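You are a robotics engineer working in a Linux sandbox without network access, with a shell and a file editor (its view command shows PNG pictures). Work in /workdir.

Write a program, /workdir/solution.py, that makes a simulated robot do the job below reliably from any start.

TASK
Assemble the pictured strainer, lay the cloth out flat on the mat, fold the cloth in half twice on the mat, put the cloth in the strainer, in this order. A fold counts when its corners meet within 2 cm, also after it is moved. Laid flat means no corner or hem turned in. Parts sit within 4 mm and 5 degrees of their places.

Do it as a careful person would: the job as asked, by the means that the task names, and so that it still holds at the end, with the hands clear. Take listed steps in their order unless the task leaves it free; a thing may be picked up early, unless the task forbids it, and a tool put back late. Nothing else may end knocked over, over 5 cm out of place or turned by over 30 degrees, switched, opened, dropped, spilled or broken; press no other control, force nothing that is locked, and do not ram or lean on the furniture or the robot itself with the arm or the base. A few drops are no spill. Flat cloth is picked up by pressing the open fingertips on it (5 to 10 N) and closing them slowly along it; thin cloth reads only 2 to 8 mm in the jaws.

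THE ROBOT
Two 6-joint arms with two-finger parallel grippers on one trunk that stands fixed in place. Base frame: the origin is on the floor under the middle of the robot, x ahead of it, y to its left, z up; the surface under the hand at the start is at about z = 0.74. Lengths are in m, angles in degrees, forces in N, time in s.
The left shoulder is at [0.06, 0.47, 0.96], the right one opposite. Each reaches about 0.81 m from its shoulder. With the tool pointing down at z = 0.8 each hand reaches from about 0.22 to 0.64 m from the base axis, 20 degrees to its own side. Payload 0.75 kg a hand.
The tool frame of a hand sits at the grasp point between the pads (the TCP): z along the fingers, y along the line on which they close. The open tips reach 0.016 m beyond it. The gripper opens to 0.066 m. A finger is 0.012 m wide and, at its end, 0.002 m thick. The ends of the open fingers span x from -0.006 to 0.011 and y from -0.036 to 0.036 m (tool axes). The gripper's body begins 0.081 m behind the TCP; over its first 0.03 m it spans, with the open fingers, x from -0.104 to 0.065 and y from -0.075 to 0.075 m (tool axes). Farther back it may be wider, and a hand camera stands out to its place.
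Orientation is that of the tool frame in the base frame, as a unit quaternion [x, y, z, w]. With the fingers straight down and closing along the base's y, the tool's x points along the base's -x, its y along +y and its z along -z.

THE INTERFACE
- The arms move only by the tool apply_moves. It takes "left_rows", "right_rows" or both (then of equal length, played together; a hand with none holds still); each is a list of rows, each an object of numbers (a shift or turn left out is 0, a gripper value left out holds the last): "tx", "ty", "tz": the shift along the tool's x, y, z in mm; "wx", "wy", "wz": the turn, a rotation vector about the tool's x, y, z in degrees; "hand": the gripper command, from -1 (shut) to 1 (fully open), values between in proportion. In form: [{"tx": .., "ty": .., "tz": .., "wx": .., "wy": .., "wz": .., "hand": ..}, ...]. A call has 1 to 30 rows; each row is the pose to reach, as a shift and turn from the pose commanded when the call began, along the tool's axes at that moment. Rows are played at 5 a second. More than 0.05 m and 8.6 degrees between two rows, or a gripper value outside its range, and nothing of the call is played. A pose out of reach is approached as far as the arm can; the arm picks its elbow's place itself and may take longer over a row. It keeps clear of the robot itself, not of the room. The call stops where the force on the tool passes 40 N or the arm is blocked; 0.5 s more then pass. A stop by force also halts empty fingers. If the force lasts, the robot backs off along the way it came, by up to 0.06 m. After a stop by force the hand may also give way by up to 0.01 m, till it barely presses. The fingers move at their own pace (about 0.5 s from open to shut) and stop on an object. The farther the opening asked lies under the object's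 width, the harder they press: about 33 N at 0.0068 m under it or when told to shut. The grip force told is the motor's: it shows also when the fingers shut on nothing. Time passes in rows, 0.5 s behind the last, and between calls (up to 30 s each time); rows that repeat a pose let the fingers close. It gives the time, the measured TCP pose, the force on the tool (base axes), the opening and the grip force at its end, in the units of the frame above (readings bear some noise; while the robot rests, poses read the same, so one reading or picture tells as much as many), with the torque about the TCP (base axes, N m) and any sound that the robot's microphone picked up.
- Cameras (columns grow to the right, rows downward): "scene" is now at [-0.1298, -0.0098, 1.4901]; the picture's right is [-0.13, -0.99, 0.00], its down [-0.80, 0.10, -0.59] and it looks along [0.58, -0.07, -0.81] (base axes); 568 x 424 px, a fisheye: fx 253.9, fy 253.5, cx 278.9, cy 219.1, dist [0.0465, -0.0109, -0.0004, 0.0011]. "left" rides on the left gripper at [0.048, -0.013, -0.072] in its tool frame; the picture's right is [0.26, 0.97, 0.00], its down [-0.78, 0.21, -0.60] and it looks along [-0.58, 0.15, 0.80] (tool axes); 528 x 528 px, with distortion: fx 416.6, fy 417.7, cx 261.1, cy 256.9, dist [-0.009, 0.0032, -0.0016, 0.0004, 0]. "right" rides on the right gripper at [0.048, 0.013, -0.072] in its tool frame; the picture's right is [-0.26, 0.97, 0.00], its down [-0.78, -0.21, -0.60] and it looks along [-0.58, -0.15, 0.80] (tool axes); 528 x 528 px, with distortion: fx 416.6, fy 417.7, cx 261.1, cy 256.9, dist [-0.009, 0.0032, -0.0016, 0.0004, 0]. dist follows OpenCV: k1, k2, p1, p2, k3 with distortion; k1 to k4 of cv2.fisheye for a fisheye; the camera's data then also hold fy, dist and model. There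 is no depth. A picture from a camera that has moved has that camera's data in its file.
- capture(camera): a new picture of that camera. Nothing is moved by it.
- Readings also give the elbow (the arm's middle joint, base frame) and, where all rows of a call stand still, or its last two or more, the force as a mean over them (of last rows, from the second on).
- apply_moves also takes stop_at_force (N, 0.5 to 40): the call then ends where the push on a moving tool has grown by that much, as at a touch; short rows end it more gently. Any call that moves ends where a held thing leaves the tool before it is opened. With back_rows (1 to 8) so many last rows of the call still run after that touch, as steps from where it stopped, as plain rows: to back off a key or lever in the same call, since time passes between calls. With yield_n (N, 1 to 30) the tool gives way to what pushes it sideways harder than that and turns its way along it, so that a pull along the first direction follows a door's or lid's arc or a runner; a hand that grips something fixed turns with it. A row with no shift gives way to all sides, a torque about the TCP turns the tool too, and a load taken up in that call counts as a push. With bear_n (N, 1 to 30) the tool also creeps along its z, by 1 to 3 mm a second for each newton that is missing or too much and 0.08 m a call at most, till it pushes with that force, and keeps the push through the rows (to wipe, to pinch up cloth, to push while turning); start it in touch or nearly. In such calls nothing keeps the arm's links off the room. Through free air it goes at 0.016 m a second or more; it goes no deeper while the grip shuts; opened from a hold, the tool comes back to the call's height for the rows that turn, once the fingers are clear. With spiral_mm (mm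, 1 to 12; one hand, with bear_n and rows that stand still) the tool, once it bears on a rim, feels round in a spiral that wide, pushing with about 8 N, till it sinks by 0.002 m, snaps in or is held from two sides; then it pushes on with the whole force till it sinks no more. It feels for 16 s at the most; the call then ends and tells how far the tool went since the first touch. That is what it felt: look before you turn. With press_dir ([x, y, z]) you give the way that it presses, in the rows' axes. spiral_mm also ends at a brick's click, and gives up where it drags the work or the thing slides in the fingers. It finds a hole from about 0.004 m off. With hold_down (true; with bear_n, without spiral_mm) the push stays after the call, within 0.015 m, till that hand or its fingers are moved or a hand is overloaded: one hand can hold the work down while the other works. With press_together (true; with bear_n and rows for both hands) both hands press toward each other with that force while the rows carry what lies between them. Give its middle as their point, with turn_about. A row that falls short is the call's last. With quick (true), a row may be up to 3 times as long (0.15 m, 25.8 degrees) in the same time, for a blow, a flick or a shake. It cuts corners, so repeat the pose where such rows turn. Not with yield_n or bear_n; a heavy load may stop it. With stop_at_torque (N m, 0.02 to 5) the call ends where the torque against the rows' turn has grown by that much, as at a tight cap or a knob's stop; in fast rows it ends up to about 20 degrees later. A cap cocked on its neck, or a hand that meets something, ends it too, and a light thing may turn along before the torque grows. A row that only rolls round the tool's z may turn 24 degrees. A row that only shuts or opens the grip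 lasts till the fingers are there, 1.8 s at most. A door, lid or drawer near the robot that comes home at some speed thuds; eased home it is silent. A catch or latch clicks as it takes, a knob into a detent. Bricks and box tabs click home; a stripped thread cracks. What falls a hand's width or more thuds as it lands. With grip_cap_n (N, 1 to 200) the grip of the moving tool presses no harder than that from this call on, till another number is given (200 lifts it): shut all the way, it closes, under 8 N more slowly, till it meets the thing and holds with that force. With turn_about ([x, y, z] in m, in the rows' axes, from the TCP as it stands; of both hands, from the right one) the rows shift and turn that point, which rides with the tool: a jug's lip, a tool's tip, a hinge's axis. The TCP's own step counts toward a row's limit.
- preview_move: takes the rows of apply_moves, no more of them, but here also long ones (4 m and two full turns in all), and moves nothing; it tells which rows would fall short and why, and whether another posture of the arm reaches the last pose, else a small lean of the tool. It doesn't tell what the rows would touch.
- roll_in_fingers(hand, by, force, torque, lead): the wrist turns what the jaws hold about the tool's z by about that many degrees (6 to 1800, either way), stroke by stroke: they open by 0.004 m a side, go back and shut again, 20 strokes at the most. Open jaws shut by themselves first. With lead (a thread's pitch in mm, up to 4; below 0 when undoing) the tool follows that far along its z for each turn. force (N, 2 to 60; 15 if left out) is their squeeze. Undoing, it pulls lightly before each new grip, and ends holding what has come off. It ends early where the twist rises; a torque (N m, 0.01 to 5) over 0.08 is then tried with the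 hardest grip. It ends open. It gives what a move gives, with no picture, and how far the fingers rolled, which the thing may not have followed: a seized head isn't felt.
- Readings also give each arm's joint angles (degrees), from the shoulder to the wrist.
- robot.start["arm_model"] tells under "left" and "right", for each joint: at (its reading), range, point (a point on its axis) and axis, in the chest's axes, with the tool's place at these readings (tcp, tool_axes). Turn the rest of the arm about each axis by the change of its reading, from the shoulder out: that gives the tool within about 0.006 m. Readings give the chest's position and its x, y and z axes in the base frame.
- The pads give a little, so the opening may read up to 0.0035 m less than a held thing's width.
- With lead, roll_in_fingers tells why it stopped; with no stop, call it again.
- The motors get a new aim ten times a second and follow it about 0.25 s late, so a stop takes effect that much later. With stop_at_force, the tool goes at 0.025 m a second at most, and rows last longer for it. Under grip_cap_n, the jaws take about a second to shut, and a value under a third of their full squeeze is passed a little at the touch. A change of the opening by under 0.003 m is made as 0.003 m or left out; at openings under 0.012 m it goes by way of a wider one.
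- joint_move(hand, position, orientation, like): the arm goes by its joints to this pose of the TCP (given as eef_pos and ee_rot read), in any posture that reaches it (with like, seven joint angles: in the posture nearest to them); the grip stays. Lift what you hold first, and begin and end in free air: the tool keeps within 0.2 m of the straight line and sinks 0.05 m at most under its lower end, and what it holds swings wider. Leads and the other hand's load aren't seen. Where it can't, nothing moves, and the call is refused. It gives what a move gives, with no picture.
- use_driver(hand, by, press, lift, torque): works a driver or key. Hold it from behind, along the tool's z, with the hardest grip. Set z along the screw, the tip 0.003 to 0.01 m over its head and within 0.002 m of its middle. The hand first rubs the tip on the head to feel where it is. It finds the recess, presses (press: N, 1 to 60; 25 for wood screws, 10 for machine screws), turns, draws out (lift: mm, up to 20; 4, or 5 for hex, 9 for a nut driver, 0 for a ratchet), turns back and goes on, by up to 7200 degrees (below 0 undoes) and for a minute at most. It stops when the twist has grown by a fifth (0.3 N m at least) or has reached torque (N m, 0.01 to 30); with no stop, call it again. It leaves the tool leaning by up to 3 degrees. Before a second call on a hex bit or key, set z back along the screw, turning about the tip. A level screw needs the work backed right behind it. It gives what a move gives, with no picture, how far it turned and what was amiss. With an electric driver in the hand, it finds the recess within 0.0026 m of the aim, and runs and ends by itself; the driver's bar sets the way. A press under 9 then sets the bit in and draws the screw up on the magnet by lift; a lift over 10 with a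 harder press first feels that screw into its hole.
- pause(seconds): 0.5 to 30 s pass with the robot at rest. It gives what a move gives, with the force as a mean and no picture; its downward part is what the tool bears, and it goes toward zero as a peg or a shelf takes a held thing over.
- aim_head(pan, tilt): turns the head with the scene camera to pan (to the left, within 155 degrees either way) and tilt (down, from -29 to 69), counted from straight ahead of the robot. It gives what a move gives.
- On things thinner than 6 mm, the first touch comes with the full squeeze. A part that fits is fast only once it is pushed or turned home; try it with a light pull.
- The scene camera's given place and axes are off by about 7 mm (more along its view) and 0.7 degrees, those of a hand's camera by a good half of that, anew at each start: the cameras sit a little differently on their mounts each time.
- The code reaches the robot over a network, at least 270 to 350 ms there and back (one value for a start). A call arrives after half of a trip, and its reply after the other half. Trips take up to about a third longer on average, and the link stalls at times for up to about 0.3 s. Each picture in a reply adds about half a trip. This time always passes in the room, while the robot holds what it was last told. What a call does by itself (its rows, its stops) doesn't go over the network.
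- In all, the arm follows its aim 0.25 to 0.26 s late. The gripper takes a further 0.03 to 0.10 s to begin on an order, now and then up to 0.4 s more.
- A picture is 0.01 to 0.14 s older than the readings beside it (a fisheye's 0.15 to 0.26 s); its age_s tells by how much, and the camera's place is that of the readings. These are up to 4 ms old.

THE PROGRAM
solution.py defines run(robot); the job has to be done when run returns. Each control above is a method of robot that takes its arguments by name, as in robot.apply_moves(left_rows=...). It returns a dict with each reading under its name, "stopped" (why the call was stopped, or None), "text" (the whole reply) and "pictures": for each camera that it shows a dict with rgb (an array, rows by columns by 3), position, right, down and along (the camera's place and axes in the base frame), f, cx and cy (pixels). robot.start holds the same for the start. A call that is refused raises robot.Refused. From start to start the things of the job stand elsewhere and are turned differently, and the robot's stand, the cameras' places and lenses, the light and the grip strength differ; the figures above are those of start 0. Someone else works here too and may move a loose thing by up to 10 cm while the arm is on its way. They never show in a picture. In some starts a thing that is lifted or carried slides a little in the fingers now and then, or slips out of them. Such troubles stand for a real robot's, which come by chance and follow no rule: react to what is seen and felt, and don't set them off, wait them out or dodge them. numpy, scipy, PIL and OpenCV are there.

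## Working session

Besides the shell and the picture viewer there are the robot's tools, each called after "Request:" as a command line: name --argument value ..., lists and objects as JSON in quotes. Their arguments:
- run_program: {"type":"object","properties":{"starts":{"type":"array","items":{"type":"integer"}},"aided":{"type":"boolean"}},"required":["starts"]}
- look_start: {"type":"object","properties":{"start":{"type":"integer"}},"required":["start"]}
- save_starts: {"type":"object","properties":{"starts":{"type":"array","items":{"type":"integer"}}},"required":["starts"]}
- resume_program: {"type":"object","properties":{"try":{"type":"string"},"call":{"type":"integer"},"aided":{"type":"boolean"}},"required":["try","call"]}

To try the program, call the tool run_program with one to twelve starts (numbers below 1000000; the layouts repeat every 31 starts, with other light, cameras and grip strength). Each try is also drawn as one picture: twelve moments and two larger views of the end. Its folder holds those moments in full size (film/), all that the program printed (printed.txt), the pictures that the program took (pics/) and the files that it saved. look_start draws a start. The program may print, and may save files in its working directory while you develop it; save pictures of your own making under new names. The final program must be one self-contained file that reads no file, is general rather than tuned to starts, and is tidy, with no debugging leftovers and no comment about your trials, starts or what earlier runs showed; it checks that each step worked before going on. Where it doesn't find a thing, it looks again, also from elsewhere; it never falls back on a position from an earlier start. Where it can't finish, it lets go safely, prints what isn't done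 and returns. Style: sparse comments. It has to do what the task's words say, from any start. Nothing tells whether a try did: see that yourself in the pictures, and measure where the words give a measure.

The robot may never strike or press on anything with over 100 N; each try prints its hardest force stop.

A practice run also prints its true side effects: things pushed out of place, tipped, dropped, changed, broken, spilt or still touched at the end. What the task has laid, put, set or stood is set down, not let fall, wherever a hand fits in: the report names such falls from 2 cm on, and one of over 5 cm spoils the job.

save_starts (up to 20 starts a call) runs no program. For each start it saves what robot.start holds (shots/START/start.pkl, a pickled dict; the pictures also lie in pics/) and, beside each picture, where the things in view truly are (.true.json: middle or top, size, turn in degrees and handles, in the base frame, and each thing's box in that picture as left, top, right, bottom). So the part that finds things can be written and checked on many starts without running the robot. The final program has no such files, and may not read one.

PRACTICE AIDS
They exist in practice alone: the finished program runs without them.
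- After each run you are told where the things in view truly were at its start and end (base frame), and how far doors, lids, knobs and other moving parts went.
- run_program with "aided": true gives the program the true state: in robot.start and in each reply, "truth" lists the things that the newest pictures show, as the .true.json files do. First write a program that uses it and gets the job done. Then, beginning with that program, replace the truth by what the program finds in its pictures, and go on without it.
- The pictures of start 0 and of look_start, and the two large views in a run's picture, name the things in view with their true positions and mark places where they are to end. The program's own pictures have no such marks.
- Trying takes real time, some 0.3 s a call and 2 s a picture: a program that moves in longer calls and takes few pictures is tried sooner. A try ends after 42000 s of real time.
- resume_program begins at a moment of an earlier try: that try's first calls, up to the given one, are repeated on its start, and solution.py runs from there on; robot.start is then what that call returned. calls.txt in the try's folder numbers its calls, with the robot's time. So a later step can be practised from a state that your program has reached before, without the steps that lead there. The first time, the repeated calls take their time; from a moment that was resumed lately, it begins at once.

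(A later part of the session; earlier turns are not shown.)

```bash
cd /workdir && cat src/60_cloth_vision.py src/90_main.py
```

```text
# ---------------------------------------------------------------- seeing the cloth

SIDE = 0.27
TABLE_EDGE = 0.236
STRIPE = 0.035
Corner = collections.namedtuple('Corner', 'place inward angle doubt index')


def stripes(view):
    return ramp(view.red, 0.2, 0.5) * ramp(view.blue, -0.36, -0.26) * ~view.dark


def paleness(view):
    glare = ramp(blur(np.float32(view.raw[..., 0]), 1), 238, 248)
    return ramp(view.blue, -0.34, -0.25) * np.maximum(ramp(view.red, -0.07, -0.01) * ramp(view.blue, 0.03, -0.02), glare) * ~view.dark


def linen(view):
    """How much each pixel looks like the cloth. Paper is told from it by being a little bluer."""
    pale = paleness(view)
    plain = (pale > 0.9) & (view.red < 0.1)
    striped = plain & (blur(stripes(view), 3) > 0.02)
    if striped.sum() < 30:
        return pale
    bluer = view.blue - np.median(view.blue[striped]) - 0.03 * ramp(np.float32(view.raw[..., 1]), 232, 250)
    paper = plain & (blur((bluer - 0.036) * plain, 2.5) > 0)
    paper = cv2.morphologyEx(np.uint8(paper), cv2.MORPH_OPEN, disc(2))
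    count, labels, stats, _ = cv2.connectedComponentsWithStats(paper)
    sheets = np.isin(labels, np.flatnonzero(stats[:, cv2.CC_STAT_AREA] > 500)) & (paper > 0)
    return pale * (1 - cv2.dilate(np.uint8(sheets), disc(3)))


def bright(view):
    """Which pixels are about as bright as the cloth: that tells it from the grey floor and the sieve's mesh."""
    light, near = view.light + view.red, blur(stripes(view) * linen(view), 3) > 0.1
    return light > np.percentile(light[near], 60) - 0.5 if near.any() else ~view.dark


def cloth_places(view):
    """Where the scene camera shows bright, faintly striped patches on the table, the likeliest first."""
    plan = Plan([0.51, 0, TABLE + 0.015], 0.28, 0.67, 0.003)
    pale, red, light, seen = plan.map(view, linen(view), view.red, view.light)
    patch = cv2.morphologyEx(np.uint8((pale > 0.5) & (light > np.median(light[seen]) + 0.1)), cv2.MORPH_OPEN, disc(3))
    count, labels, _, middles = cv2.connectedComponentsWithStats(patch)
    lines = ramp(red - cv2.morphologyEx(red, cv2.MORPH_OPEN, disc(3)), 0.03, 0.1) * cv2.erode(patch, disc(2))
    weights = np.bincount(labels.ravel(), lines.ravel(), count)
    return [plan.place(middles[i, ::-1]) for i in np.argsort(-weights)[:2] if weights[i] > 3]


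def line_through(points):
    """A point on the line that fits the points, and its direction."""
    line = cv2.fitLine(np.float32(points[:, :2] * 1000), cv2.DIST_HUBER, 2, 0.01, 0.001).ravel().astype(float)
    return at(line[2:] / 1000, points[0, 2]), at(line[:2], 0)


def crossing(a, b):
    return a[0] + a[1] * np.linalg.lstsq(np.c_[a[1], -b[1]], b[0] - a[0], rcond=None)[0][0]


class Sight:
    """The cloth's footprint as the views show it."""

    def __init__(self, views, centre, mat, half=0.3, step=0.001):
        self.views = views  # DBG
        for view in views:
            hands = cv2.morphologyEx(np.uint8(view.dark), cv2.MORPH_OPEN, disc(6))
            view.hidden = view.hidden | (cv2.dilate(hands, disc(8)) > 0)
        self.plan = plan = Plan(centre + UP * 0.001, half, half, step)
        in_sieve = centre[2] > MAT_TOP + 0.01
        on_table = (plan.points[..., 0] > TABLE_EDGE + 0.008) & ~in_sieve
        likeness = np.where(in_sieve | (square_distance(mat, plan.points) < MAT_HALF - 0.003), hull(plan, views, paleness), hull(plan, views, linen))
        likeness = likeness * np.maximum(hull(plan, views, bright), on_table)
        mask = cv2.morphologyEx(np.uint8(blur(likeness, 1) > 0.5), cv2.MORPH_OPEN, disc((0.004 if in_sieve else 0.002) / step))
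        mask = cv2.morphologyEx(mask, cv2.MORPH_CLOSE, disc(0.003 / step))
        self.maps = [plan.map(view, stripes(view), view.light) for view in views]
        self.red, seen = np.max([(red * seen, seen) for red, _, seen in self.maps], 0)
        count, labels = cv2.connectedComponents(mask)
        weights = np.bincount(labels.ravel(), self.red.ravel() * mask.ravel(), count)
        mask = np.uint8((labels == np.argmax(weights)) & (mask > 0))
        contours = cv2.findContours(mask, cv2.RETR_EXTERNAL, cv2.CHAIN_APPROX_NONE)[0]
        self.mask = cv2.drawContours(mask, contours, -1, 1, -1) > 0
        self.outline = plan.place(contours[0][:, 0, ::-1]) if contours else np.zeros((0, 3))
        self.points = plan.points[self.mask]
        self.area = self.mask.sum() * (step / SIDE) ** 2
        self.found = self.area > 0.06 and weights.max() * step ** 2 > 5e-5
        self.middle = (self.points.min(0) + self.points.max(0)) / 2 if self.found else centre
        self.seen = cv2.erode(np.uint8(seen), disc(3), borderValue=0)
        self.seen_by_all = cv2.erode(np.uint8(np.min([seen for _, _, seen in self.maps] or [seen], 0)), disc(3))
        self.whole = self.found and plan.read(self.seen, self.outline).mean() > 0.995
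        dbg_sight(self)  # DBG

    def inward(self, p, radius=0.03):
        near = self.points[norm(self.points[:, :2] - p[:2]) < radius]
        return unit(at(near.mean(0) - p, 0))

    def gap(self, p):
        return norm(self.outline[:, :2] - p[:2]).min()

    def walk(self, start, steps):
        return self.outline[(start + np.asarray(steps)) % len(self.outline)]

    def shading(self, p):
        """How unevenly the cloth round p is lit: little where it lies flat."""
        near = (norm(self.plan.points[..., :2] - p[:2]) < 0.022) & (cv2.erode(np.uint8(self.mask), disc(1)) > 0)
        samples = [light[near & seen & (red < 0.05)] for red, light, seen in self.maps]
        return np.mean([sample.std() for sample in samples if len(sample) > 40] or [0.1])

    def unlike_corner(self, place, inward):
        """How poorly the stripes near place match those of the cloth's corners, which have one beside either hem."""
        along = np.arange(0.006, 0.034, 0.002)[:, None]
        misfits = []
        for u, v in itertools.permutations([spin(45) @ inward, spin(-45) @ inward]):
            stripe = max(self.plan.read(self.red, place + u * along + v * (gap + slope * (along - 0.006))).mean()
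                         - abs(gap - STRIPE) / 0.04 - 0.7 * abs(slope)
                         for gap in STRIPE + np.linspace(-0.01, 0.01, 11) for slope in np.linspace(-0.3, 0.3, 7))
            margin = self.plan.read(self.red, place + u * along + v * np.arange(0.003, 0.022, 0.002)[:, None, None]).mean()
            misfits.append(1.8 * (1 - max(stripe, 0)) + 15 * min(margin, 0.1))
        return min(misfits)

    def corners(self):
        """The convex corners of the outline, those most like a corner of flat cloth first."""
        out, reach = self.outline, 22
        back, ahead = unit(np.roll(out, reach, 0) - out), unit(np.roll(out, -reach, 0) - out)
        sharpness = np.where(self.plan.read(self.mask, out + unit(back + ahead) * 0.006) > 0.5, (back * ahead).sum(1), -1)
        found = []
        for i in np.flatnonzero((sharpness >= maximum_filter1d(sharpness, 2 * reach, mode='wrap')) & (sharpness > -0.7)):
            legs = [self.walk(i, way * np.arange(6, 34)) for way in (1, -1)]
            lines = [line_through(leg) for leg in legs]
            ways = [way * np.sign(way @ (leg[-1] - leg[0])) for (_, way), leg in zip(lines, legs)]
            angle, place = np.degrees(np.arccos(np.clip(ways[0] @ ways[1], -1, 1))), crossing(*lines)
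            blunt, inward = min(self.gap(place), 0.015), unit(ways[0] + ways[1])
            place = place if blunt < 0.005 else out[i]
            doubt = (max(angle - 90, 0) / 29 + blunt / 0.03 + min(self.shading(out[i]), 0.1) / 0.042 + self.unlike_corner(place, inward)
                     + 3 * (self.plan.read(self.seen, place[None])[0] < 0.5))
            found.append(Corner(place, inward, angle, doubt, i))
        return sorted(found, key=lambda corner: corner.doubt)

    def legs(self, corner):
        """The points up to which the outline runs straight from the corner, both ways."""
        for way in (1, -1):
            walk = self.walk(corner.index, way * np.arange(130))
            bows = [np.abs(np.cross(walk[:n] - corner.place, unit(walk[n] - corner.place))[:, 2]).max() for n in range(20, 130)]
            yield walk[19 + np.argmax(np.r_[bows, 1] > 0.005)]

    def off_hem(self, a, b):
        """How far the outline between two corners is from being a straight edge as long as the cloth's side."""
        count = wrap(b.index - a.index, len(self.outline))
        edge = self.walk(a.index, np.arange(abs(count) + 1, dtype=int) * int(np.sign(count)))
        bow = np.abs(np.cross(edge - a.place, unit(b.place - a.place))[:, 2]).max()
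        return abs(norm(b.place - a.place) - SIDE) + bow

    def pairs(self):
        """Pairs of corners that may be neighbouring corners of the cloth, with their doubts, the likeliest first."""
        found = [(a.doubt + b.doubt + min(self.off_hem(a, b) / 0.02, 2), a, b) for a, b in itertools.combinations(self.corners, 2)
                 if 0.14 < norm(a.place - b.place) < SIDE + 0.025]
        return sorted(found, key=lambda pair: pair[0])

    def fitted(self, box):
        """The crossings of four straight lines along the outline, near the sides of the box."""
        for band in (0.03, 0.012, 0.008):
            lines = []
            for a, b in zip(box, np.roll(box, -1, 0)):
                along, across = ((self.outline - a) @ np.c_[unit(b - a), np.cross(unit(b - a), UP)]).T
                near = self.outline[(np.abs(across) < band) & (np.abs(along - norm(b - a) / 2) < 0.42 * norm(b - a))]
                lines.append(line_through(np.r_[near, [a, b]]))
            box = np.array([crossing(lines[i - 1], lines[i]) for i in range(4)])
        return box

    def quad(self):
        """The corners of the four-sided figure that fits the outline: near left, near right, far right and far left."""
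        box = self.fitted(np.array([at(p, self.plan.z) for p in cv2.boxPoints(cv2.minAreaRect(np.float32(self.outline[:, :2])))]))
        slant = wrap(heading(box[0] + box[1] - box[2] - box[3]) + 12, 90) - 12
        return np.array(sorted(box, key=lambda p: (heading(p - box.mean(0)) - slant - 90) % 360))

    def rectangle(self, trust=1.0):
        """The quad's corners as the outline has them, its sides, and how far the outline strays from it (times trust where a view is blocked)."""
        quad = self.quad()
        ends = list(zip(quad, np.roll(quad, -1, 0)))
        marks = np.concatenate([np.linspace(a, b, 60) for a, b in ends])
        distances = norm(marks[:, None, :2] - self.outline[None, :, :2])
        weights = np.maximum(self.plan.read(self.seen_by_all, np.r_[self.outline, marks]), trust)
        stray = (np.r_[distances.min(0), distances.min(1)] * weights).max()
        places = [corner.place for corner in self.corners]
        corners = np.array([min(places + [p], key=lambda q: norm(q - p) or 0.012) for p in quad])
        return corners, np.array([norm(b - a) for a, b in ends]), stray


# ---------------------------------------------------------------- the job

STEPS = ['assemble the strainer', 'lay the cloth flat', 'fold the cloth twice', 'put the cloth in the strainer']


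def do_laundry(work, done):
    """A cloth that does not come out neatly is laid flat again; after some tries the limits are eased."""
    work.last_seen = work.find()
    for ease in (0, 0.001, 0.003, 0.02):
        del done[1:]
        ease = max(ease, DBG['ease'])  # DBG
        sight = work.spread(work.last_seen, work.loose)
        dbg_cloth('FLAT', work)  # DBG
        done.append(STEPS[1])
        work.attempt(work.find_strainer)
        sight = work.fold_twice(sight, ease)
        if sight and is_folded(sight, 2, ease):
            done.append(STEPS[2])
            work.attempt(work.find_strainer)
            if work.stow(sight, ease) and work.lies_in_sieve(ease):
                dbg('FINISHED')  # DBG
                return done.append(STEPS[3])
        dbg('AGAIN', ease); DBG.update(limit=DBG['again'])  # DBG
    raise Failed('the cloth did not come out neatly')


def run(robot):
    rig, done = Rig(robot), []
    try:
        mat = calibrate(rig)
        sieve = assemble(rig, mat)
        done.append(STEPS[0])
        dbg_keep(rig, mat, sieve)  # DBG
        do_laundry(Laundry(rig, mat, sieve), done)
    except rig.troubles as trouble:
        dbg('FAILED', traceback.format_exc())  # DBG
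        print(f'Stopped because {trouble}. Not done: {", ".join(STEPS[len(done):])}.')
    with contextlib.suppress(*rig.troubles):
        rig.park()
```

```bash
cd /workdir && cat src/70_cloth.py
```

```text
# ---------------------------------------------------------------- handling the cloth

PRESS = 6.0
EMPTY = 0.0007
FIRM = 0.0014
STROKE = 0.036
LEANS = np.array([np.zeros(3)] + [toward(way) * size for size in range(4, 62, 4) for way in range(0, 360, 30)])
# The open fingertips close along a heading and meet at the spot, while the hand slides that way by so much.
# Slack is how far the heading may be changed; another try is made so much farther along it.
Pinch = collections.namedtuple('Pinch', 'spot closing opening slide slack creep press', defaults=(0, 0, 0, PRESS))
# Letting go: the hands' lean, how far they open, how far they then sweep on, and how far they rise while opening.
Release = collections.namedtuple('Release', 'lean opening sweep lift')
PLAIN, LOW, SWEEP = Release(0, 0.03, 0, 0), Release(0, 0.04, 0, -0.007), Release(30, 0.016, 0.028, 0.005)


def upright(T):
    """A tool's lean, as a rotation vector in degrees, and its orientation without it."""
    lean = unit(np.cross(T[:3, 2], UP)) * np.degrees(np.arccos(min(1, -T[2, 2])))
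    return lean, turn(-np.radians(lean)) @ T[:3, :3]


def pairings(options):
    """Choices of one (cost, poses...) for each arm in which the arms keep apart: their costs and first poses, cheapest first."""
    for choice in sorted(itertools.product(*options.values()), key=lambda c: sum(option[0] for option in c)):
        poses = {arm: option[1] for arm, option in zip(options, choice)}
        if len(choice) == 1 or (all(hand_gap(A, B) > 0.011 for A, B in zip(choice[0][1:], choice[1][1:]))
                                and arm_gap({arm: arm.reach(T, margin=-3) for arm, T in poses.items()}) > 0.008):
            yield sum(option[0] for option in choice), poses


def together(options):
    return next(pairings(options), (np.inf, None))


def part(routes, first, end=None):
    return {arm: route[first:end] for arm, route in routes.items()}


def stage(routes, index):
    return {arm: route[index] for arm, route in routes.items()}


def standing(point, R, opening):
    """The pose in which the lowest edge of the fingertips is as high as the point below their middle."""
    return pose(point + UP * (0.006 * abs(R[2, 0]) + opening / 2 * abs(R[2, 1])) - R[:, 2] * TIP, R)


class Handling:
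    """Looking at, pinching, carrying and releasing cloth with one hand or both."""

    def __init__(self, rig, mat, sieve):
        self.rig, self.mat = rig, mat
        self.middle = mat[:3, 3]
        self.note_strainer(sieve)

    def note_strainer(self, sieve):
        dish = sieve @ inverse(SIEVE_SEAT)
        self.sieve = sieve
        self.obstacles = [(DISH, dish), (SIEVE, sieve)] + [(RAIL, dish @ seat) for seat in RAIL_SEATS]

    def ground(self, p):
        if square_distance(self.sieve, p) < 0.101:
            return self.sieve[2, 3] + MESH_HEIGHT
        return MAT_TOP if square_distance(self.mat, p) < MAT_HALF else TABLE

    def crowding(self, T):
        """A cost for a hand close to the strainer, the table or what stands behind the mat; infinite if too close."""
        body = apply(T, HAND.points)
        low = body[body[:, 2] < 0.85]
        room = body[body[:, 0] > 0.22, 2].min(initial=1) - MAT_TOP + 0.005
        if len(low):
            room = min([room] + [shape.distance(S, low) for shape, S in self.obstacles])
        behind = body[body[:, 1] < self.middle[1] + 0.3] - self.middle
        beyond = (behind[:, 0] - MAT_HALF - 0.15 * behind[:, 2]).max(initial=0)
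        return np.inf if room < 0.003 else 100 * (max(0, 0.012 - room) + beyond)

    # ------------------------------------------------------------ looking

    def viewpoints(self, arm, centre, radius, yaws):
        """Costs and poses from which the hand camera sees a circle on the table, steeply and whole."""
        marks = centre + np.array([toward(way) * radius * size for way in range(0, 360, 30) for size in (0.6, 1)])
        found = []
        for yaw, lean, row in itertools.product(yaws, range(-18, 31, 6), (-0.2, -0.1, 0)):
            T = arm.viewpoint(centre, tool_down(yaw, lean), 0.12 + 1.7 * radius, row)
            if T[2, 3] > SAFE_HEIGHT + 0.05 and arm.reach(T, margin=4) is not None:
                own = apply(inverse(T @ arm.mount), marks)
                seen = View.sample(~arm.fingers, own[:, :2] / own[:, 2:] * arm.lens[0] + arm.lens[1])
                found.append((lean / 20 + 10 * (1 - seen.mean()) + self.crowding(T), T))
        return sorted(found, key=lambda option: option[0])[:20]

    def look(self, centre, radius=0.19):
        """Two pictures of the cloth's place: one from each free hand, or both from the hand that gets there."""
        centre = at(centre, self.ground(centre))
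        options = {arm: self.viewpoints(arm, centre, radius, arm.bearing(centre) * np.array([1, 0.6, 0.2]))
                   for arm in self.rig.arms if arm not in self.rig.holding}
        options = {arm: found for arm, found in options.items() if found}
        if len(options) == 2 and abs(centre[1]) < 0.2 and together(options)[1]:
            self.rig.go(together(options)[1])
            return Sight([self.rig.look(arm) for arm in options], centre, self.mat)
        views = []
        for arm in sorted(options, key=lambda arm: options[arm][0][0] - arm.side * centre[1] * 10)[:1]:
            turned = [] if self.rig.holding else -arm.side * np.array([55, 43])
            for found in (options[arm], self.viewpoints(arm, centre, radius, turned)):
                for _, T in found[:1]:
                    self.rig.go({arm: T})
                    views.append(self.rig.look(arm))
        if not views:
            raise Failed('no hand camera gets to see the cloth')
        return Sight(views, centre, self.mat)

    def find(self, guess=None, radius=0.19):
        """A sight of the whole cloth."""
        def places():
            if guess is not None:
                yield guess
            self.rig.park()
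            yield from cloth_places(self.rig.look())
            yield from (self.middle + [dx, dy, 0] for dx, dy in ((0.08, 0.33), (0, 0), (-0.05, -0.325), (0, 0.55)))

        for place in places():
            with contextlib.suppress(Failed):
                sight = self.look(place, radius)
                if sight.found and not sight.whole:
                    sight = self.look(sight.middle, 0.22)
                if sight.found:
                    return sight
        raise Failed('the cloth was not found')

    # ------------------------------------------------------------ planning

    def grips(self, arm, pinch, flip):
        """Costs and tool poses for the pinch, with the hand camera on one side of the closing line."""
        found, others = [], [other.tool(other.goal) for other in self.rig.holding]
        for swerve, lean in itertools.product(np.arange(-pinch.slack, pinch.slack + 1, 15), range(-44, 45, 4)):
            closing = pinch.closing + swerve
            end = standing(at(pinch.spot, self.ground(pinch.spot)), tool_down(closing + flip, lean), pinch.opening)
            T = shifted(end, -toward(pinch.closing) * pinch.slide)
            if all(arm.reach(S, margin=2) is not None for S in (T, backed(T, 0.05), end)) and all(hand_gap(T, S) > 0.015 for S in others):
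                cost = abs(swerve) / 15 + abs(lean) / 20 + abs(wrap(closing + flip - arm.bearing(pinch.spot))) / 120 + self.crowding(T)
                found += [(cost, T, end)] * bool(cost < np.inf and self.crowding(end) < np.inf)
        return found

    def holds(self, arm, point, before, swing, lean):
        """Costs and poses with the fingertips at point that follow the pose before, turned by swing and leaned as wanted."""
        leaned, R = upright(before)
        roll = arm.reach(before, margin=-3)[5]
        twists = (0, 9, -9) if abs(roll) > 2.6 else (0,)
        costs = norm(LEANS - lean) / 10 + (norm(LEANS - leaned) / 12) ** 2
        for i, twist in itertools.product(np.argsort(costs), twists):
            S = turn(np.radians(LEANS[i])) @ spin(swing + twist) @ R
            T = pose(point - S[:, 2] * TIP, S)
            joints = arm.reach(T, margin=2)
            if joints is not None and abs(joints[5] - roll) < 2.8 and self.crowding(T) < 2:
                yield costs[i] + abs(twist) / 10, T, nudged(before, difference(T, before) / 2)

    def plan(self, poses, routes, turns=None, lean=0):
        """Cost and routes of poses that take the fingertips through the points, turning them about the vertical by so many degrees."""
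        begin = {arm: arm.reach(T, margin=-3) for arm, T in poses.items()}
        if any(q is None for q in begin.values()):
            return np.inf, None
        total, legs = 0, []
        for i in range(len(next(iter(routes.values())))):
            for count in (1, 20, 90):
                cost, leg = together({arm: list(itertools.islice(self.holds(
                    arm, np.array(routes[arm][i], float), T, np.diff(turns[arm], prepend=0)[i] if turns else 0, lean), count))
                    for arm, T in poses.items()})
                if leg:
                    break
            else:
                dbg('no leg', i, [routes[arm][i] for arm in routes]) if os.environ.get('LEGS') else None  # DBG
                return np.inf, None
            total, poses, legs = total + cost, leg, legs + [leg]
        planned = {arm: [leg[arm] for leg in legs] for arm in poses}
        try:
            self.rig.lines(planned, 0.03, begin)
        except Failed:
            return np.inf, None
        return total / len(legs), planned

    def choose(self, pinches, routes=None, turns=None):
        """The cost and the poses of the best way to make the pinches and then follow the routes."""
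        options = {(arm, flip): self.grips(arm, pinch, flip) for arm, pinch in pinches.items() for flip in (90, -90)}
        best = np.inf, None
        for flips in itertools.product((90, -90), repeat=len(pinches)):
            for cost, poses in itertools.islice(pairings({arm: options[arm, flip] for arm, flip in zip(pinches, flips)}), 0, 12, 4):
                if cost < best[0] and self.way_up(poses):
                    cost += self.plan(poses, routes, turns)[0] if routes else 0
                    best = min(best, (cost, poses), key=lambda b: b[0])
                    if cost < np.inf:
                        break
        return best

    # ------------------------------------------------------------ touching

    def way_up(self, poses, sweep=np.zeros(3)):
        """Routes that take the hands from these poses, after a level sweep, up to a safe height."""
        routes = {}
        for arm, T in poses.items():
            p, back = tips(T) + sweep, at(-T[:3, 2], 0)
            routes[arm] = [p, p + back * 0.02 + UP * 0.035, at(p + back * 0.06, max(SAFE_HEIGHT, p[2] + 0.06))][0 if sweep.any() else 1:]
        return self.plan(poses, routes)[1]

    def come_down(self, poses, ends, openings):
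        """Bring the hands from above, the way they would leave the poses, to the ends; a hand that has no part makes room."""
        rig, above = self.rig, self.way_up(poses)
        if not above:
            raise Failed('the hands do not get down to the cloth')
        if len(poses) + len(rig.holding) == 1:
            rig.park(rig.other(*poses))
        rig.go(stage(above, -1), openings)
        return rig.follow({arm: [above[arm][0], T] for arm, T in ends.items()}, 0.025)

    def pinch(self, pinches, poses, least=FIRM, tries=3, most=FULL_OPEN):
        """Come down on the cloth and pinch it; a hand that gets too little tries again, wider. True if every hand holds some.

        A hand that reads more than most has caught several layers: it tries again, narrower.
        """
        rig, arms = self.rig, list(poses)
        self.come_down(poses, {arm: backed(T, 0.016) for arm, T in poses.items()}, {arm: pinches[arm].opening for arm in arms})
        rig.holding += arms
        for left in reversed(range(tries)):
            if rig.stopped or not self.gather(pinches, poses):
                return False
            if max(arm.width for arm in arms) > most:
                wider, most = -0.012, FULL_OPEN
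            else:
                wider, arms = 0.012, [arm for arm in arms if arm.width < least]
            if not arms or not left:
                break
            pinches = {arm: pinches[arm]._replace(spot=pinches[arm].spot + toward(pinches[arm].closing) * pinches[arm].creep,
                                                  opening=min(pinches[arm].opening + wider, FULL_OPEN)) for arm in arms}
            poses = {arm: shifted(poses[arm], toward(pinches[arm].closing) * pinches[arm].creep) for arm in arms}
            rig.follow({arm: [shifted(arm.tool(arm.goal), UP * 0.004)] for arm in arms}, widths=dict.fromkeys(arms, 0.02))
            rig.follow({arm: [backed(T, 0.016)] for arm, T in poses.items()}, 0.008, widths={arm: pinches[arm].opening for arm in arms})
        return self.has_cloth()

    def smooth(self, strokes, height, run_up=STROKE):
        """Stroke outward over a corner with each shut hand, at that height, press it down and draw it on by the stroke's slide."""
        rig, begin = self.rig, self.choose({arm: stroke._replace(slide=stroke.slide + run_up) for arm, stroke in strokes.items()})[1]
        if not begin:
            raise Failed('the hands do not reach the cloth\'s corners')
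        poses = {arm: shifted(T, toward(strokes[arm].closing) * run_up) for arm, T in begin.items()}
        done = self.come_down(begin, {arm: shifted(T, UP * (height + 0.008)) for arm, T in begin.items()}, 0.0)
        rig.settle(list(poses), 0.002, 1, 2)
        done = done and rig.follow({arm: [shifted(T, UP * height) for T in (begin[arm], poses[arm])] for arm in poses}, 0.007) and self.gather(strokes, poses)
        self.withdraw(list(poses))
        return done

    def smooth_singly(self, stroke, height):
        arm = min(self.rig.arms, key=lambda arm: self.choose({arm: stroke._replace(slide=STROKE)})[0])
        return self.smooth({arm: stroke}, height)

    def drag(self, routes, opening):
        """Press the fingertips on the cloth at the first poses and draw it through the others, making up for the arms' lag."""
        rig, arms, begin = self.rig, list(routes), stage(routes, 0)
        done = self.come_down(begin, {arm: shifted(T, UP * 0.016) for arm, T in begin.items()}, opening)
        rig.settle(arms, 0.002, 1, 2)
        lead = dict.fromkeys(arms, np.zeros(3))
        for i in [*range(len(routes[arms[0]])), -1]:
            poses = stage(routes, i)
            done = done and rig.follow({arm: [shifted(T, lead[arm])] for arm, T in poses.items()}, 0.008, forces=dict.fromkeys(arms, -4.5 * UP))
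            lead = {arm: np.clip(lead[arm] + 0.5 * at(tips(T) - tips(arm.tool()), 0), -0.015, 0.015) for arm, T in poses.items()}
            dbg('drawn', i, [(mm(tips(arm.tool()) - tips(T)).tolist(), last_force(arm)) for arm, T in poses.items()]); dbg_layers('D', self)  # DBG
        rig.follow({arm: [shifted(arm.tool(), UP * z) for z in (0.002, 0.02)] for arm in arms}, 0.01)
        self.withdraw(arms)
        return done

    def draw(self, spots, middles, swings):
        """Draw the cloth with a shut hand on each spot, so that its middle passes through the points, turned by the swings."""
        pinches = {arm: Pinch(spot, heading(spot - middles[0]), 0, slack=90) for arm, spot in spots.items()}
        points = {arm: [at(p + spin(s) @ (spot - middles[0]), MAT_TOP + 0.008) for p, s in zip(middles[1:], swings[1:])] for arm, spot in spots.items()}
        turns = dict.fromkeys(spots, swings[1:])
        poses = self.choose(pinches, points, turns)[1]
        if not poses:
            raise Failed('the hands do not reach across the cloth')
        routes = self.plan(poses, points, turns)[1]
        dbg('draw', [[int(norm(upright(T)[0])) for T in [poses[arm]] + route] for arm, route in routes.items()])  # DBG
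        return self.drag({arm: [standing(at(tips(T), MAT_TOP + 0.002), T[:3, :3], 0.004) for T in [poses[arm]] + route] for arm, route in routes.items()}, 0.0)

    def gather(self, pinches, poses):
        """Press the open fingertips down and close them slowly."""
        rig, arms = self.rig, list(poses)
        rig.settle(arms, 0.002, 1, 2)
        if not rig.follow({arm: [shifted(T, -UP * 0.001)] for arm, T in poses.items()}, 0.006):
            return False
        rig.play({arm: [arm.goal] * 2 for arm in arms}, None, {arm: np.outer([0.5, 1], -pinches[arm].press * UP) for arm in arms})
        dbg('pressed', [(arm.name, mm(difference(arm.tool(), T)), last_force(arm), np.round(T[:3, 0], 1), int(norm(upright(T)[0]))) for arm, T in poses.items()])  # DBG
        shares = np.linspace(0, 1, 6)[1:]
        slides = {arm: toward(pinches[arm].closing) * pinches[arm].slide for arm in arms}
        routes = {arm: [shifted(T, slides[arm] * s) for s in shares] for arm, T in poses.items()}
        forces = {arm: 50 * slides[arm] - pinches[arm].press * UP for arm in arms}
        widths = {arm: pinch.opening * (1 - shares) for arm, pinch in pinches.items()}
        done = rig.play(rig.lines(routes, 0.05), widths, forces)
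        if not done and 'left the tool' in rig.stopped:
            # A first wrinkle that slips from between the fingers ends the call early.
            done = rig.follow(part(routes, -1), widths={arm: widths[arm][-1] for arm in arms}, forces=forces)
        dbg('pinched', [(arm.name, arm.width, mm(difference(arm.tool(), routes[arm][-1]))[:3]) for arm in arms], [round(pinches[arm].opening * 1000) for arm in arms])  # DBG
        return done

    def has_cloth(self):
        return not self.rig.stopped and all(arm.width > EMPTY for arm in self.rig.holding)

    def held_at(self):
        return {arm: tips(arm.tool(arm.goal)) for arm in self.rig.holding}

    def carry(self, routes, turns=None, step=0.025, lean=0):
        """Take the fingertips through the routes. True if the cloth is still held at the end."""
        planned = self.plan({arm: arm.tool(arm.goal) for arm in routes}, routes, turns, lean)[1]
        if not planned:
            raise Failed('the hands do not reach the cloth\'s place')
        self.rig.follow(planned, step)
        return self.has_cloth()

    def release(self, style=PLAIN, way=np.zeros(3), keep=()):
        """Open while the hands move along way, which unrolls the pinched hem, and rise. The arms in keep hold on."""
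        rig = self.rig
        poses, rig.holding = {arm: arm.tool(arm.goal) for arm in rig.holding if arm not in keep}, list(keep)
        way = way * (style.sweep > 0)
        ends = self.plan(poses, {arm: [tips(T) + way * style.opening / 2 + UP * style.lift] for arm, T in poses.items()})[1]
        paths = rig.lines({arm: [nudged(T, difference(ends[arm][0] if ends else T, T) * s) for s in (1 / 3, 2 / 3, 1)] for arm, T in poses.items()}, 0.05)
        rig.play(paths, {arm: np.linspace(0, style.opening, len(path) + 1)[1:] for arm, path in paths.items()})
        self.withdraw(list(poses), way * style.sweep)

    def withdraw(self, arms, sweep=np.zeros(3)):
        poses = {arm: arm.tool(arm.goal) for arm in arms}
        straight = {arm: [shifted(T, UP * 0.1)] for arm, T in poses.items()}
        self.rig.follow(self.way_up(poses, sweep) or self.way_up(poses) or straight, 0.018)

    def put_down(self):
        """Lower whatever the hands still hold, and let go."""
        points = self.held_at()
        with contextlib.suppress(Failed):
            if any(p[2] > self.ground(p) + 0.034 for p in points.values()):
                low = {arm: np.clip(at(p, 0), self.middle + [-0.12, -0.12, 0.02], self.middle + [0.1, 0.35, 0.02]) for arm, p in points.items()}
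                high = {arm: max(p[2], self.ground(p) + 0.07) for arm, p in points.items()}
                self.carry({arm: [at(p, high[arm]), at(low[arm], high[arm]), low[arm]] for arm, p in points.items()})
        self.release()

    def attempt(self, step, *arguments):
        """Run a step; what it leaves in the hands is put down. True if it came to its end."""
        done = False
        dbg_time(); dbg('STEP', step.__name__)  # DBG
        with contextlib.suppress(*self.rig.troubles):
            step = dbg_trouble(step)  # DBG
            done = step(*arguments)
        if self.rig.holding:
            self.put_down()
        dbg('DONE', step.__name__, done, dbg_widths(self))  # DBG
        return done
```

```bash
cd /workdir && cat src/75_spread.py
```

```text
# ---------------------------------------------------------------- laying the cloth flat

AWAY = toward(0)
# Where the fingertips meet, along the hem and inward from a corner, and their opening.
HEM_GRIPS = [(0.014, 0.011, 0.032), (0.014, 0.016, 0.04)]
ONE_LAYER = 0.0033


def corner_pinch(corner, along, grip, straight=False):
    """A pinch across that hem of the corner which runs most nearly along the given way; also the hem's direction."""
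    inset, depth, opening = grip
    side = np.sign(np.cross(along, corner.inward)[2]) or 1
    hem = along if straight else spin(-45 * side) @ corner.inward
    inward = spin(90 * side) @ hem
    return Pinch(corner.place + hem * inset + inward * depth, heading(inward), opening, slack=45, creep=0.006), hem


def tip_pinch(corner, top_layer):
    """A pinch across the corner's tip; a narrow one takes only the top layer."""
    depth, opening = (0.02, 0.026) if top_layer else (0.015, 0.042)
    return Pinch(corner.place + corner.inward * depth, heading(corner.inward) + 90, opening, slack=45)


def second_pinches(sight, held, doubled):
    """Costs and pinches on a corner next to the held one or, unless the cloth lies doubled, on a hem by the farthest."""
    farthest = norm(sight.outline - held).max()
    for corner in sight.corners:
        distance = norm(corner.place - held)
        if doubled:
            if 0.17 < distance < 0.29:
                yield corner.doubt, tip_pinch(corner, True)
        elif distance > max(farthest - 0.015, SIDE):
            for hem in sight.legs(corner):
                length = min(norm(hem - corner.place), 0.11)
                spot = corner.place + unit(hem - corner.place) * max(length - 0.02, 0.02)
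                inward = sight.inward(spot, 0.015)
                yield (corner.doubt + abs(corner.angle - 90) / 30 + 3 - 30 * length,
                       Pinch(spot + inward * 0.011, heading(inward), 0.032, slack=30, creep=0.006))
        elif distance > 0.19:
            yield 2 * corner.doubt - 1, corner_pinch(corner, unit(held - corner.place), HEM_GRIPS[0])[0]


def is_square(sight, area, side, stray, blunt=1):
    """Whether the footprint is a square of at least that area and side, from whose sides and corners the outline strays no farther."""
    if sight.area < area:
        return False
    _, sides, strays = sight.rectangle()
    dbg('square?', sight.area, np.round(sides * 1000), strays, [round(sight.gap(p) * 1000) for p in sight.quad()])  # DBG
    return sides.min() > side and strays < stray and max(map(sight.gap, sight.quad())) < blunt


class Spreading(Handling):
    def __init__(self, rig, mat, sieve):
        super().__init__(rig, mat, sieve)
        # The flat cloth's place: on the mat, and as far as it allows in both arms' reach.
        self.place = self.middle + [-0.012, np.clip(-0.4 * self.middle[1], -0.02, 0.01), 0]
        self.aloft = at([0.45, self.place[1] + 0.015], 1.01)
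        # Pinched corners stay curled up. Once the cloth has been turned over, the near ones curl down, as the folds need them.
        self.turnings = 0

    def over_edge(self, end, length, low):
        """A landing that draws the hanging cloth up over the table's near edge, which unrolls its hem."""
        marks = (0.02, length + 0.04), (-0.08, length + 0.025), (-0.08, low), (0.01, low)
        return [at([self.middle[0] - MAT_HALF + x, end[1]], TABLE + z) for x, z in marks] + [end]

    def lay(self, routes, way, style, keep=()):
        """Follow the routes, which go that way and down to the mat, and let go there."""
        if not self.carry(routes, step=0.018, lean=np.cross(-way, UP) * style.lean):
            return False
        self.release(style, way, keep)
        return True

    def line(self, middle, width):
        return {arm: middle + [0, arm.side * width / 2, 0] for arm in self.rig.arms}

    def through(self, points):
        return self.carry({arm: [p] for arm, p in points.items()})

    def stretch(self, width):
        """Part the hands over the mat till the cloth just holds them back; returns how far apart they are then, or None if it is lost."""
        rig, lags = self.rig, []
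        for wanted in np.arange(min(width, 0.39) - 0.012, 0.4, 0.012):
            if not self.through(self.line(self.aloft, wanted)):
                return None
            width = tips(rig.left.tool())[1] - tips(rig.right.tool())[1]
            lags.append(wanted - width)
            if len(lags) > 2 and lags[-1] > min(np.min(lags[1:]), 0.003) + 0.0045:
                break
        dbg('stretched', width, dbg_widths(self)); dbg_cloth('taut', self)  # DBG
        return width - 0.002

    def laying_path(self, width, gathered):
        length = min(SIDE - gathered, SIDE ** 2 / (width + 0.025))
        end = self.place + [length - SIDE / 2, max(0, self.middle[1] - 0.145 + width / 2 - self.place[1]), 0.008]
        return self.over_edge(end, length, length - 0.035)

    def lay_out(self, width, gathered, style, keep=()):
        """Lay the cloth that hangs between the hands down."""
        if width is None:
            return False
        first, *path = [self.line(p, width) for p in self.laying_path(width, gathered)]
        if not self.through(first):
            return False
        self.rig.rest(0.8)
        dbg_cloth('curtain', self); dbg(dbg_widths(self))  # DBG
        return self.lay({arm: [points[arm] for points in path] for arm in self.rig.arms}, AWAY, style, keep)

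    # ------------------------------------------------------------ from a heap

    def take_corner(self, corners, top_layer):
        """Pinch the first corner in reach, with the left hand if it gets there. Returns the arm that holds it."""
        for arm, corner in itertools.product(self.rig.arms, corners):
            pinches = {arm: tip_pinch(corner, top_layer)}
            cost, poses = self.choose(pinches)
            if cost < 8:
                dbg('CORNER', arm.name, corner.place, corner.doubt, 'off', dbg_off(self, corner.place), cost, top_layer)  # DBG
                return arm if self.pinch(pinches, poses, tries=2, most=ONE_LAYER if top_layer else FULL_OPEN) else None
        raise Failed('no corner of the cloth is in reach')

    def hang(self, arm, point, roll):
        """Lift the held cloth clear of the table and bring it to point, with the wrist at that angle."""
        T = arm.tool(arm.goal)
        here, inward = tips(T), unit(at(point - tips(T), 0))
        swing = arm.bearing(point) + roll - arm.bearing(here) - wrap(heading(-upright(T)[1][:, 0]) - arm.bearing(here))
        self.rig.park(self.rig.other(arm))
        route = [here + inward * 0.03 + UP * 0.11, at(here + inward * 0.11, 1.09), point]
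        return self.carry({arm: route}, {arm: np.array([0, 0.6, 1]) * swing})

    def trail(self):
        """The left hand hangs the cloth over the mat and draws it down along it. Returns the sight of it."""
        rig, start = self.rig, np.array([0.42, min(self.middle[1], -0.01), 1.13])
        if self.hang(rig.left, start, -30):
            rig.rest(1)
            if self.carry({rig.left: [start + [0, 0.02, -0.04], at(start + [0, 0.36, 0], MAT_TOP + 0.02)]}, step=0.02):
                return self.look(start + [-0.02, 0.1, 0], 0.17)

    def take_second(self, sight, doubled):
        """The right hand pinches the likeliest of the second pinches that it reaches."""
        rig = self.rig
        dbg_cloth('kite', self); dbg('area', sight.area)  # DBG
        for cost, pinch in sorted(second_pinches(sight, self.held_at()[rig.left], doubled), key=lambda option: option[0]):
            dbg('tip', cost, pinch.spot[:2], 'off', dbg_off(self, pinch.spot), norm(pinch.spot - self.held_at()[rig.left]))  # DBG
            poses = self.choose({rig.right: pinch})[1]
            if poses:
                return self.pinch({rig.right: pinch}, poses, tries=2 + doubled, most=ONE_LAYER if doubled else FULL_OPEN)
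        return False

    def take_up(self):
        """Lift the cloth with both hands and stretch it in front of the robot; returns how far apart they are, or None."""
        points = self.held_at()
        apart = points[self.rig.left] - points[self.rig.right]
        width = min(norm(apart) - 0.01, 0.39)
        routes = {arm: [points[arm] + UP * 0.05, p] for arm, p in self.line(self.aloft, width - 0.012).items()}
        return self.stretch(width) if self.carry(routes, dict.fromkeys(routes, [0, wrap(90 - heading(apart))])) else None

    def open_out(self, corners, top_layer):
        """Hang the cloth from a corner, take it with the other hand as well, and lay it out.

        While it comes down doubled, the left hand holds on and the right one changes to a corner next to the held one.
        """
        rig, arm = self.rig, self.take_corner(corners, top_layer)
        if arm is rig.right:
            return (self.hang(arm, np.array([0.36, self.middle[1] - 0.06, 1.1]), 0)
                    and self.carry({arm: [at([0.34, 0.13], MAT_TOP + 0.02)]}, step=0.02))
        sight = arm and self.trail()
        for doubled in (False, True, True):
            if not (sight and sight.found and self.take_second(sight, doubled) and self.lay_out(self.take_up(), 0.02, LOW, [rig.left])):
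                return False
            sight = self.look(self.place - AWAY * 0.02, 0.17)
            if sight.area > 0.7:
                break
        self.release(LOW)
        return True

    # ------------------------------------------------------------ by two corners

    def pair_job(self, sight, a, b, grip):
        """The cost of lifting the cloth by the corners a (left hand) and b and laying it on the mat, and a function that does so."""
        rig, along, straight = self.rig, unit(b.place - a.place), sight.off_hem(a, b) < 0.04
        (left, left_hem), (right, right_hem) = corner_pinch(a, along, grip, straight), corner_pinch(b, -along, grip, straight)
        pinches, middle, apart = {rig.left: left, rig.right: right}, (left.spot + right.spot) / 2, left.spot - right.spot
        swing, gathered = wrap(90 - heading(apart)), grip[1] + grip[2] / 2
        width = np.clip(norm(b.place - a.place), 0.262, 0.272) - 2 * grip[0] + 0.003
        inward = unit(sight.points.mean(0) - middle)
        near = (spin(swing) @ inward)[0] > 0
        path = self.laying_path(width, gathered)
        lifts = [middle + inward * 0.01 + UP * 0.04, at(middle + inward * 0.04, 0.87), at(middle * 0.6 + path[0] * 0.4, 0.96),
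                 at(middle * 0.3 + path[0] * 0.7, 1.02)]
        shares = np.array([0, 0, 0.5] + [1] * (len(path) + 1))
        slack = max(min(norm(apart), width) - 0.017, 0.15)
        widths = [norm(apart) - 0.004] + [slack] * 3 + [width] * len(path)
        routes = {arm: [p + spin(swing * s) @ unit(apart) * arm.side * w / 2 for p, s, w in zip(lifts + path, shares, widths)] for arm in rig.arms}
        turns = {arm: (swing + wrap(heading(-apart) - heading(hem))) * shares for arm, hem in zip(rig.arms, (left_hem, -right_hem))}
        cost, poses = self.choose(pinches, routes, turns)

        def job():
            self.turnings = self.turnings + 1 if near and sight.area > 0.6 else 0
            return (self.pinch(pinches, poses) and self.carry(part(routes, 0, 1)) and self.carry(part(routes, 1, 4), part(turns, 1, 4))
                    and self.lay_out(width if straight else self.stretch(slack + 0.01), gathered, PLAIN if near else LOW))

        dbg('hem', cost, [dbg_off(self, c.place) for c in (a, b)], [dbg_ids(self, c.place)[0] for c in (a, b)], straight, 'near' if near else 'far')  # DBG
        # A hem that is turned in at the side stays so, however often the cloth is turned end over end.
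        futile = self.turnings > 0 and sight.area > 0.7 and abs(swing) < 45 and norm(b.place - a.place) < 0.251
        return cost + abs(swing) / 60 + 3 * (not near) + 20 * futile, job

    def lay_by_corners(self, sight, pairs, grip):
        best = np.inf, None
        for doubt, a, b in pairs:
            for left, right in ((a, b), (b, a)):
                if doubt + 1 < best[0] and left.place[1] > right.place[1] - 0.08:
                    cost, job = self.pair_job(sight, left, right, grip)
                    best = min(best, (doubt + cost / 3, job), key=lambda option: option[0])
        if best[1] is None:
            raise Failed('no two corners of the cloth are in reach')
        return best[1]()

    # ------------------------------------------------------------ truing

    def square_up(self, sight, diagonal):
        """Press the corners of a diagonal down, and stretch it if it is the shorter one."""
        quad = sight.quad()
        lengths = norm(quad[:2] - quad[2:])
        near, far, beside = sight.rectangle()[0][diagonal], quad[diagonal + 2], quad[1 - diagonal]
        short = (lengths[1 - diagonal] - lengths[diagonal]) / 2
        pull, outward = short + 0.007 if short > 0.003 else 0, unit(near - far)
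        dbg('diagonal', diagonal, short, pull)  # DBG
        hem = beside + unit(far - beside) * min(norm(far - beside) - 0.004, SIDE) + unit(quad[3 - diagonal] - far) * 0.011
        pulling = Pinch(near + outward * (pull - 0.016), heading(outward), 0, pull, slack=90, press=4)
        holding = Pinch(hem, heading(unit(far - beside) - outward), 0, slack=90, press=5)
        puller, holder = self.rig.arms[::1 - 2 * diagonal]
        with contextlib.suppress(Failed):
            return self.smooth({puller: pulling, holder: holding}, 0.005)
        self.smooth_singly(holding, 0.005)
        return self.smooth({puller: pulling, holder: holding._replace(spot=hem - unit(far - beside) * 0.03)}, 0.005)

    def draw_on_mat(self, sight):
        """Draw the flat cloth to its place by the two corners that lead."""
        quad = sight.quad()
        middle = quad.mean(0)
        leading = sorted(sorted(quad, key=lambda p: (middle - p) @ (self.place - middle))[:2], key=lambda p: -p[1])
        spots = {arm: p + unit(middle - p) * 0.05 for arm, p in zip(self.rig.arms, leading)}
        swing = -wrap(heading(quad[3] + quad[2] - quad[1] - quad[0]), 90)
        return self.draw(spots, np.linspace(middle, self.place, 4), np.linspace(0, swing, 4))

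    def on_mat(self, sight):
        dbg('on mat', square_distance(self.mat, sight.quad()).max() - MAT_HALF)  # DBG
        return square_distance(self.mat, sight.quad()).max() < MAT_HALF + 0.006

    def true_up(self, sight):
        """Bring a cloth that lies nearly flat onto the mat, press its corners down and make it square. Returns the new sight."""
        pressed, reached = False, True
        for _ in range(5):
            quad = sight.quad()
            lengths = norm(quad[:2] - quad[2:])
            if not (reached and self.on_mat(sight)) and self.attempt(self.draw_on_mat, sight):
                pressed, reached = pressed and reached, True
            elif pressed and (np.ptp(lengths) < 0.006 or not reached):
                break
            else:
                reached = all([self.attempt(self.square_up, sight, diagonal) for diagonal in np.argsort(-lengths)[int(pressed):]])
                pressed = True
            sight = self.find(sight.middle)
            dbg_cloth('SQUARED', self)  # DBG
            if not is_square(sight, 0.97, 0.245, 0.022):
                break
        return sight

    def spread(self, sight, loose=None):
        """Lay the cloth flat on the mat, and return the sight of it. A folded cloth is first taken by the corner nearest to loose."""
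        pair_tries = fruitless = truings = 0
        self.turnings = 0
        for rounds in range(32):
            dbg_cloth('STATE', self); dbg('area', sight.area)  # DBG
            if (self.turnings or rounds > 15) and is_square(sight, 0.99, 0.25, 0.019):
                sight, ease, truings = self.true_up(sight), min(truings, 3) / 3, truings + 1
                if is_square(sight, 1.02 - 0.025 * ease, 0.262 - 0.006 * ease, 0.012 + 0.002 * ease, 0.0075 + 0.002 * ease) and self.on_mat(sight):
                    return sight
            pairs = [pair for pair in sight.pairs() if pair[0] < (9 if sight.area > 0.7 else 7)][:3]
            if loose is None and pairs and sight.area > 0.33 and abs(sight.middle[1]) < 0.25 and pair_tries < np.interp(sight.area, [0.69, 0.7, 0.95, 1], [2, 8, 8, 16]):
                done = self.attempt(self.lay_by_corners, sight, pairs, HEM_GRIPS[pair_tries // 2 % 2])
                pair_tries += 1 if done else 2
            else:
                skip = fruitless % max(1, min(3, len(sight.corners)))
                corners = sight.corners[skip:] + sight.corners[:skip] if loose is None else sorted(sight.corners, key=lambda c: norm(c.place - loose))[:1]
                done = self.attempt(self.open_out, corners, loose is not None)
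                pair_tries, fruitless, loose, self.turnings = 0, fruitless + 1, None, 0
            sight = self.find(self.place if done else sight.middle)
            fruitless *= sight.area < 0.62
        raise Failed('the cloth could not be laid flat')
```

```bash
cd /workdir && sed -n 244,268p src/78_fold.py; cat an100.py; cat an104.py | head -40; python3 an100.py 077 078
```

```text
    def fold_once(self, sight, strip):
        """Lift the cloth by a pleat in each hand, so that both halves hang, and lay it down with the fold toward the robot."""
        rig, quad = self.rig, sight.rectangle()[0]
        # The lower half gets a little more, which it loses when its corner is clamped.
        ends = [near + unit(far - near) * (min(norm(far - near) / 2, HALF_SIDE) + more) for near, far, more in zip(quad[:2], quad[:1:-1], (0.006, 0))]
        across_sides = spin(90) @ unit([-1, -1, 1, 1] @ sight.quad())
        along, middle = unit(unit(ends[0] - ends[1]) + across_sides), np.mean(ends, 0)
        pinches = {arm: Pinch(middle + along * arm.side * (norm(ends[0] - middle) - 0.025), heading(along) + 90, 0.04) for arm in rig.arms}
        path = landing(strip - AWAY * (SIDE / 4 - PLEAT) + UP * 0.009, -AWAY, HALF_SIDE - PLEAT, 0.025)
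        path = [middle + UP * 0.04, *np.linspace(at(middle, path[0][2]), path[0], 4), *path[1:]]
        swings = np.clip((np.arange(len(path)) - 1) / 3, 0, 1) * wrap(90 - heading(along))
        routes = {arm: [p + spin(s) @ (pinch.spot - middle) for p, s in zip(path, swings)] for arm, pinch in pinches.items()}
        turns = dict.fromkeys(pinches, swings)
        poses = self.choose(pinches, routes, turns)[1]
        if not poses:
            raise Failed('the hands do not reach across the cloth')
        dbg_mark(self, quad)  # DBG
        if not (self.pinch(pinches, poses) and self.carry(part(routes, 0, 2), step=0.018) and self.carry(part(routes, 2, 5), part(turns, 2, 5), 0.018)):
            return False
        rig.rest(0.8)
        dbg_layers('lifted', self)  # DBG
        return self.lay(part(routes, 5), -AWAY, SWEEP)

    # ------------------------------------------------------------ second fold

import sys,re,glob
for r in sys.argv[1:]:
  for f in sorted(glob.glob(f'runs/{r}_start*/dbg.txt')):
    out=[];cur=None
    for l in open(f):
        t=re.match(r'\[\d+ (\d+)s',l)
        if not t: continue
        t=int(t.group(1))
        if 'ASSEMBLED' in l: out.append(f'A{t}'); t0=t
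        if ' FLAT ' in l:
            z=[int(x) for x in re.findall(r', (\d+)\]',l)]
            cur=dict(t=t,spread=t-t0,z=max(z),f1=None,est=None,most=None,last=None)
        if cur is None: continue
        m=re.search(r'Z seen held \[(.*?)\] free \[(.*?)\].*most (\d+)',l)
        if m:
            import numpy as np
            h,fr=[np.array(eval(m.group(i))) for i in (1,2)]
            if cur['f1'] is None: cur['f1']=(int(np.linalg.norm(h[:2])),int(np.linalg.norm(fr[:2])))
            cur['most']=int(m.group(3))
        m=re.search(r'spread right 1 (\S+)',l) or re.search(r'corner spread (\S+)',l)
        if m: cur['est']=round(float(m.group(1))*1000)
        if 'AGAIN' in l or 'FINISHED' in l:
            out.append(f"[sp{cur['spread']} z{cur['z']} f1{cur['f1']} most {cur['most']} est {cur['est']} {'OK' if 'FINISHED' in l else 'x'}]"); t0=t; cur=None
    print(f.split('/')[1],' '.join(out))
import sys,glob,re,numpy as np
rows=[]
for pat in sys.argv[1:]:
  for d in sorted(glob.glob(f'runs/{pat}*')):
    cur=None
    for l in open(d+'/dbg.txt'):
        if '] pulled [[' in l: h=float(l.split()[-1])
        if '] aim' in l: cur=dict(run=d[5:],h=h,aim=np.array(re.findall(r'-?[\d.]+',l.split('aim')[1]),float)); rows.append(cur); stage=0
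        g=re.search(r'Z (\w+) held (\[.*?\]) free (\[.*?\]) h-f (\[.*?\]).*most (\d+)',l)
        if g: last=g
        if cur and g and g.group(1) in('over','released') and g.group(1) not in cur: cur[g.group(1)]=g
        if cur and 'folded? 2' in l and 'pat' not in cur: cur['pat']=last
        if cur and 'spread right' in l: cur['wait']=1
        if cur and g and cur.get('wait') and 'end' not in cur: cur['end']=g
        if 'AGAIN' in l: cur=None
A=[];E=[]
for r in rows:
    if 'pat' not in r: continue
    t=np.radians(r['h']); R=np.array([[np.cos(t),np.sin(t)],[-np.sin(t),np.cos(t)]])
    f=lambda g,k,R=R:np.round(R@eval(g.group(k))[:2]).astype(int)
    e=r.get('end'); Re=np.array([[0,-1],[-1,0]])
    print(r['run'],r['aim'],'over',f(r['over'],4),'rel',f(r['released'],4),'pat: held',f(r['pat'],2),'free',f(r['pat'],3),'h-f',f(r['pat'],4),r['pat'].group(5),'| end',(e.group(2),e.group(3),e.group(4),e.group(5)) if e else '')
    A.append(np.r_[f(r['over'],4),f(r['released'],4),f(r['pat'],2),f(r['pat'],3),f(r['pat'],4)])
print(np.median(A,0),np.mean(A,0).round(1),np.std(A,0).round(1))
077_start279 A331 [sp318 z3 f1(2, 2) most 19 est 16 OK]
077_start280 A316
077_start281 A326 [sp263 z10 f1(4, 3) most 20 est None x]
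077_start282 A374 [sp462 z9 f1(12, 26) most 277 est None x]
077_start283 A345 [sp280 z9 f1(5, 1) most 10 est 8 OK]
077_start284 A360 [sp739 z12 f1(4, 2) most 10 est 8 OK]
077_start285 A377 [sp263 z10 f1(7, 3) most 280 est None x] [sp245 z10 f1(0, 3) most 5 est 7 OK]
077_start286 A347 [sp252 z9 f1(2, 3) most 10 est 10 OK]
077_start287 A312 [sp236 z11 f1(7, 4) most 9 est None x]
077_start288 A342 [sp274 z10 f1(3, 2) most 11 est None x] [sp323 z11 f1(4, 3) most 12 est 7 OK]
078_start289 A348 [sp354 z9 f1(2, 3) most 11 est 8 OK]
078_start290 A373 [sp398 z10 f1(1, 3) most 15 est 17 OK]
078_start291 A307 [sp276 z12 f1(7, 6) most 274 est None x]
078_start292 A340 [sp533 z11 f1(29, 24) most 273 est None x]
078_start293 A322 [sp255 z11 f1(5, 3) most 15 est 16 OK]
078_start294 A332
078_start310 
078_start311 A439
078_start312 A339 [sp414 z8 f1(2, 5) most 68 est None x]
078_start313 A330 [sp252 z11 f1(0, 2) most 10 est 7 OK]
078_start314 A336 [sp318 z12 f1(5, 3) most 16 est 9 OK]
078_start315 A396 [sp702 z12 f1(25, 14) most 286 est None x]
```

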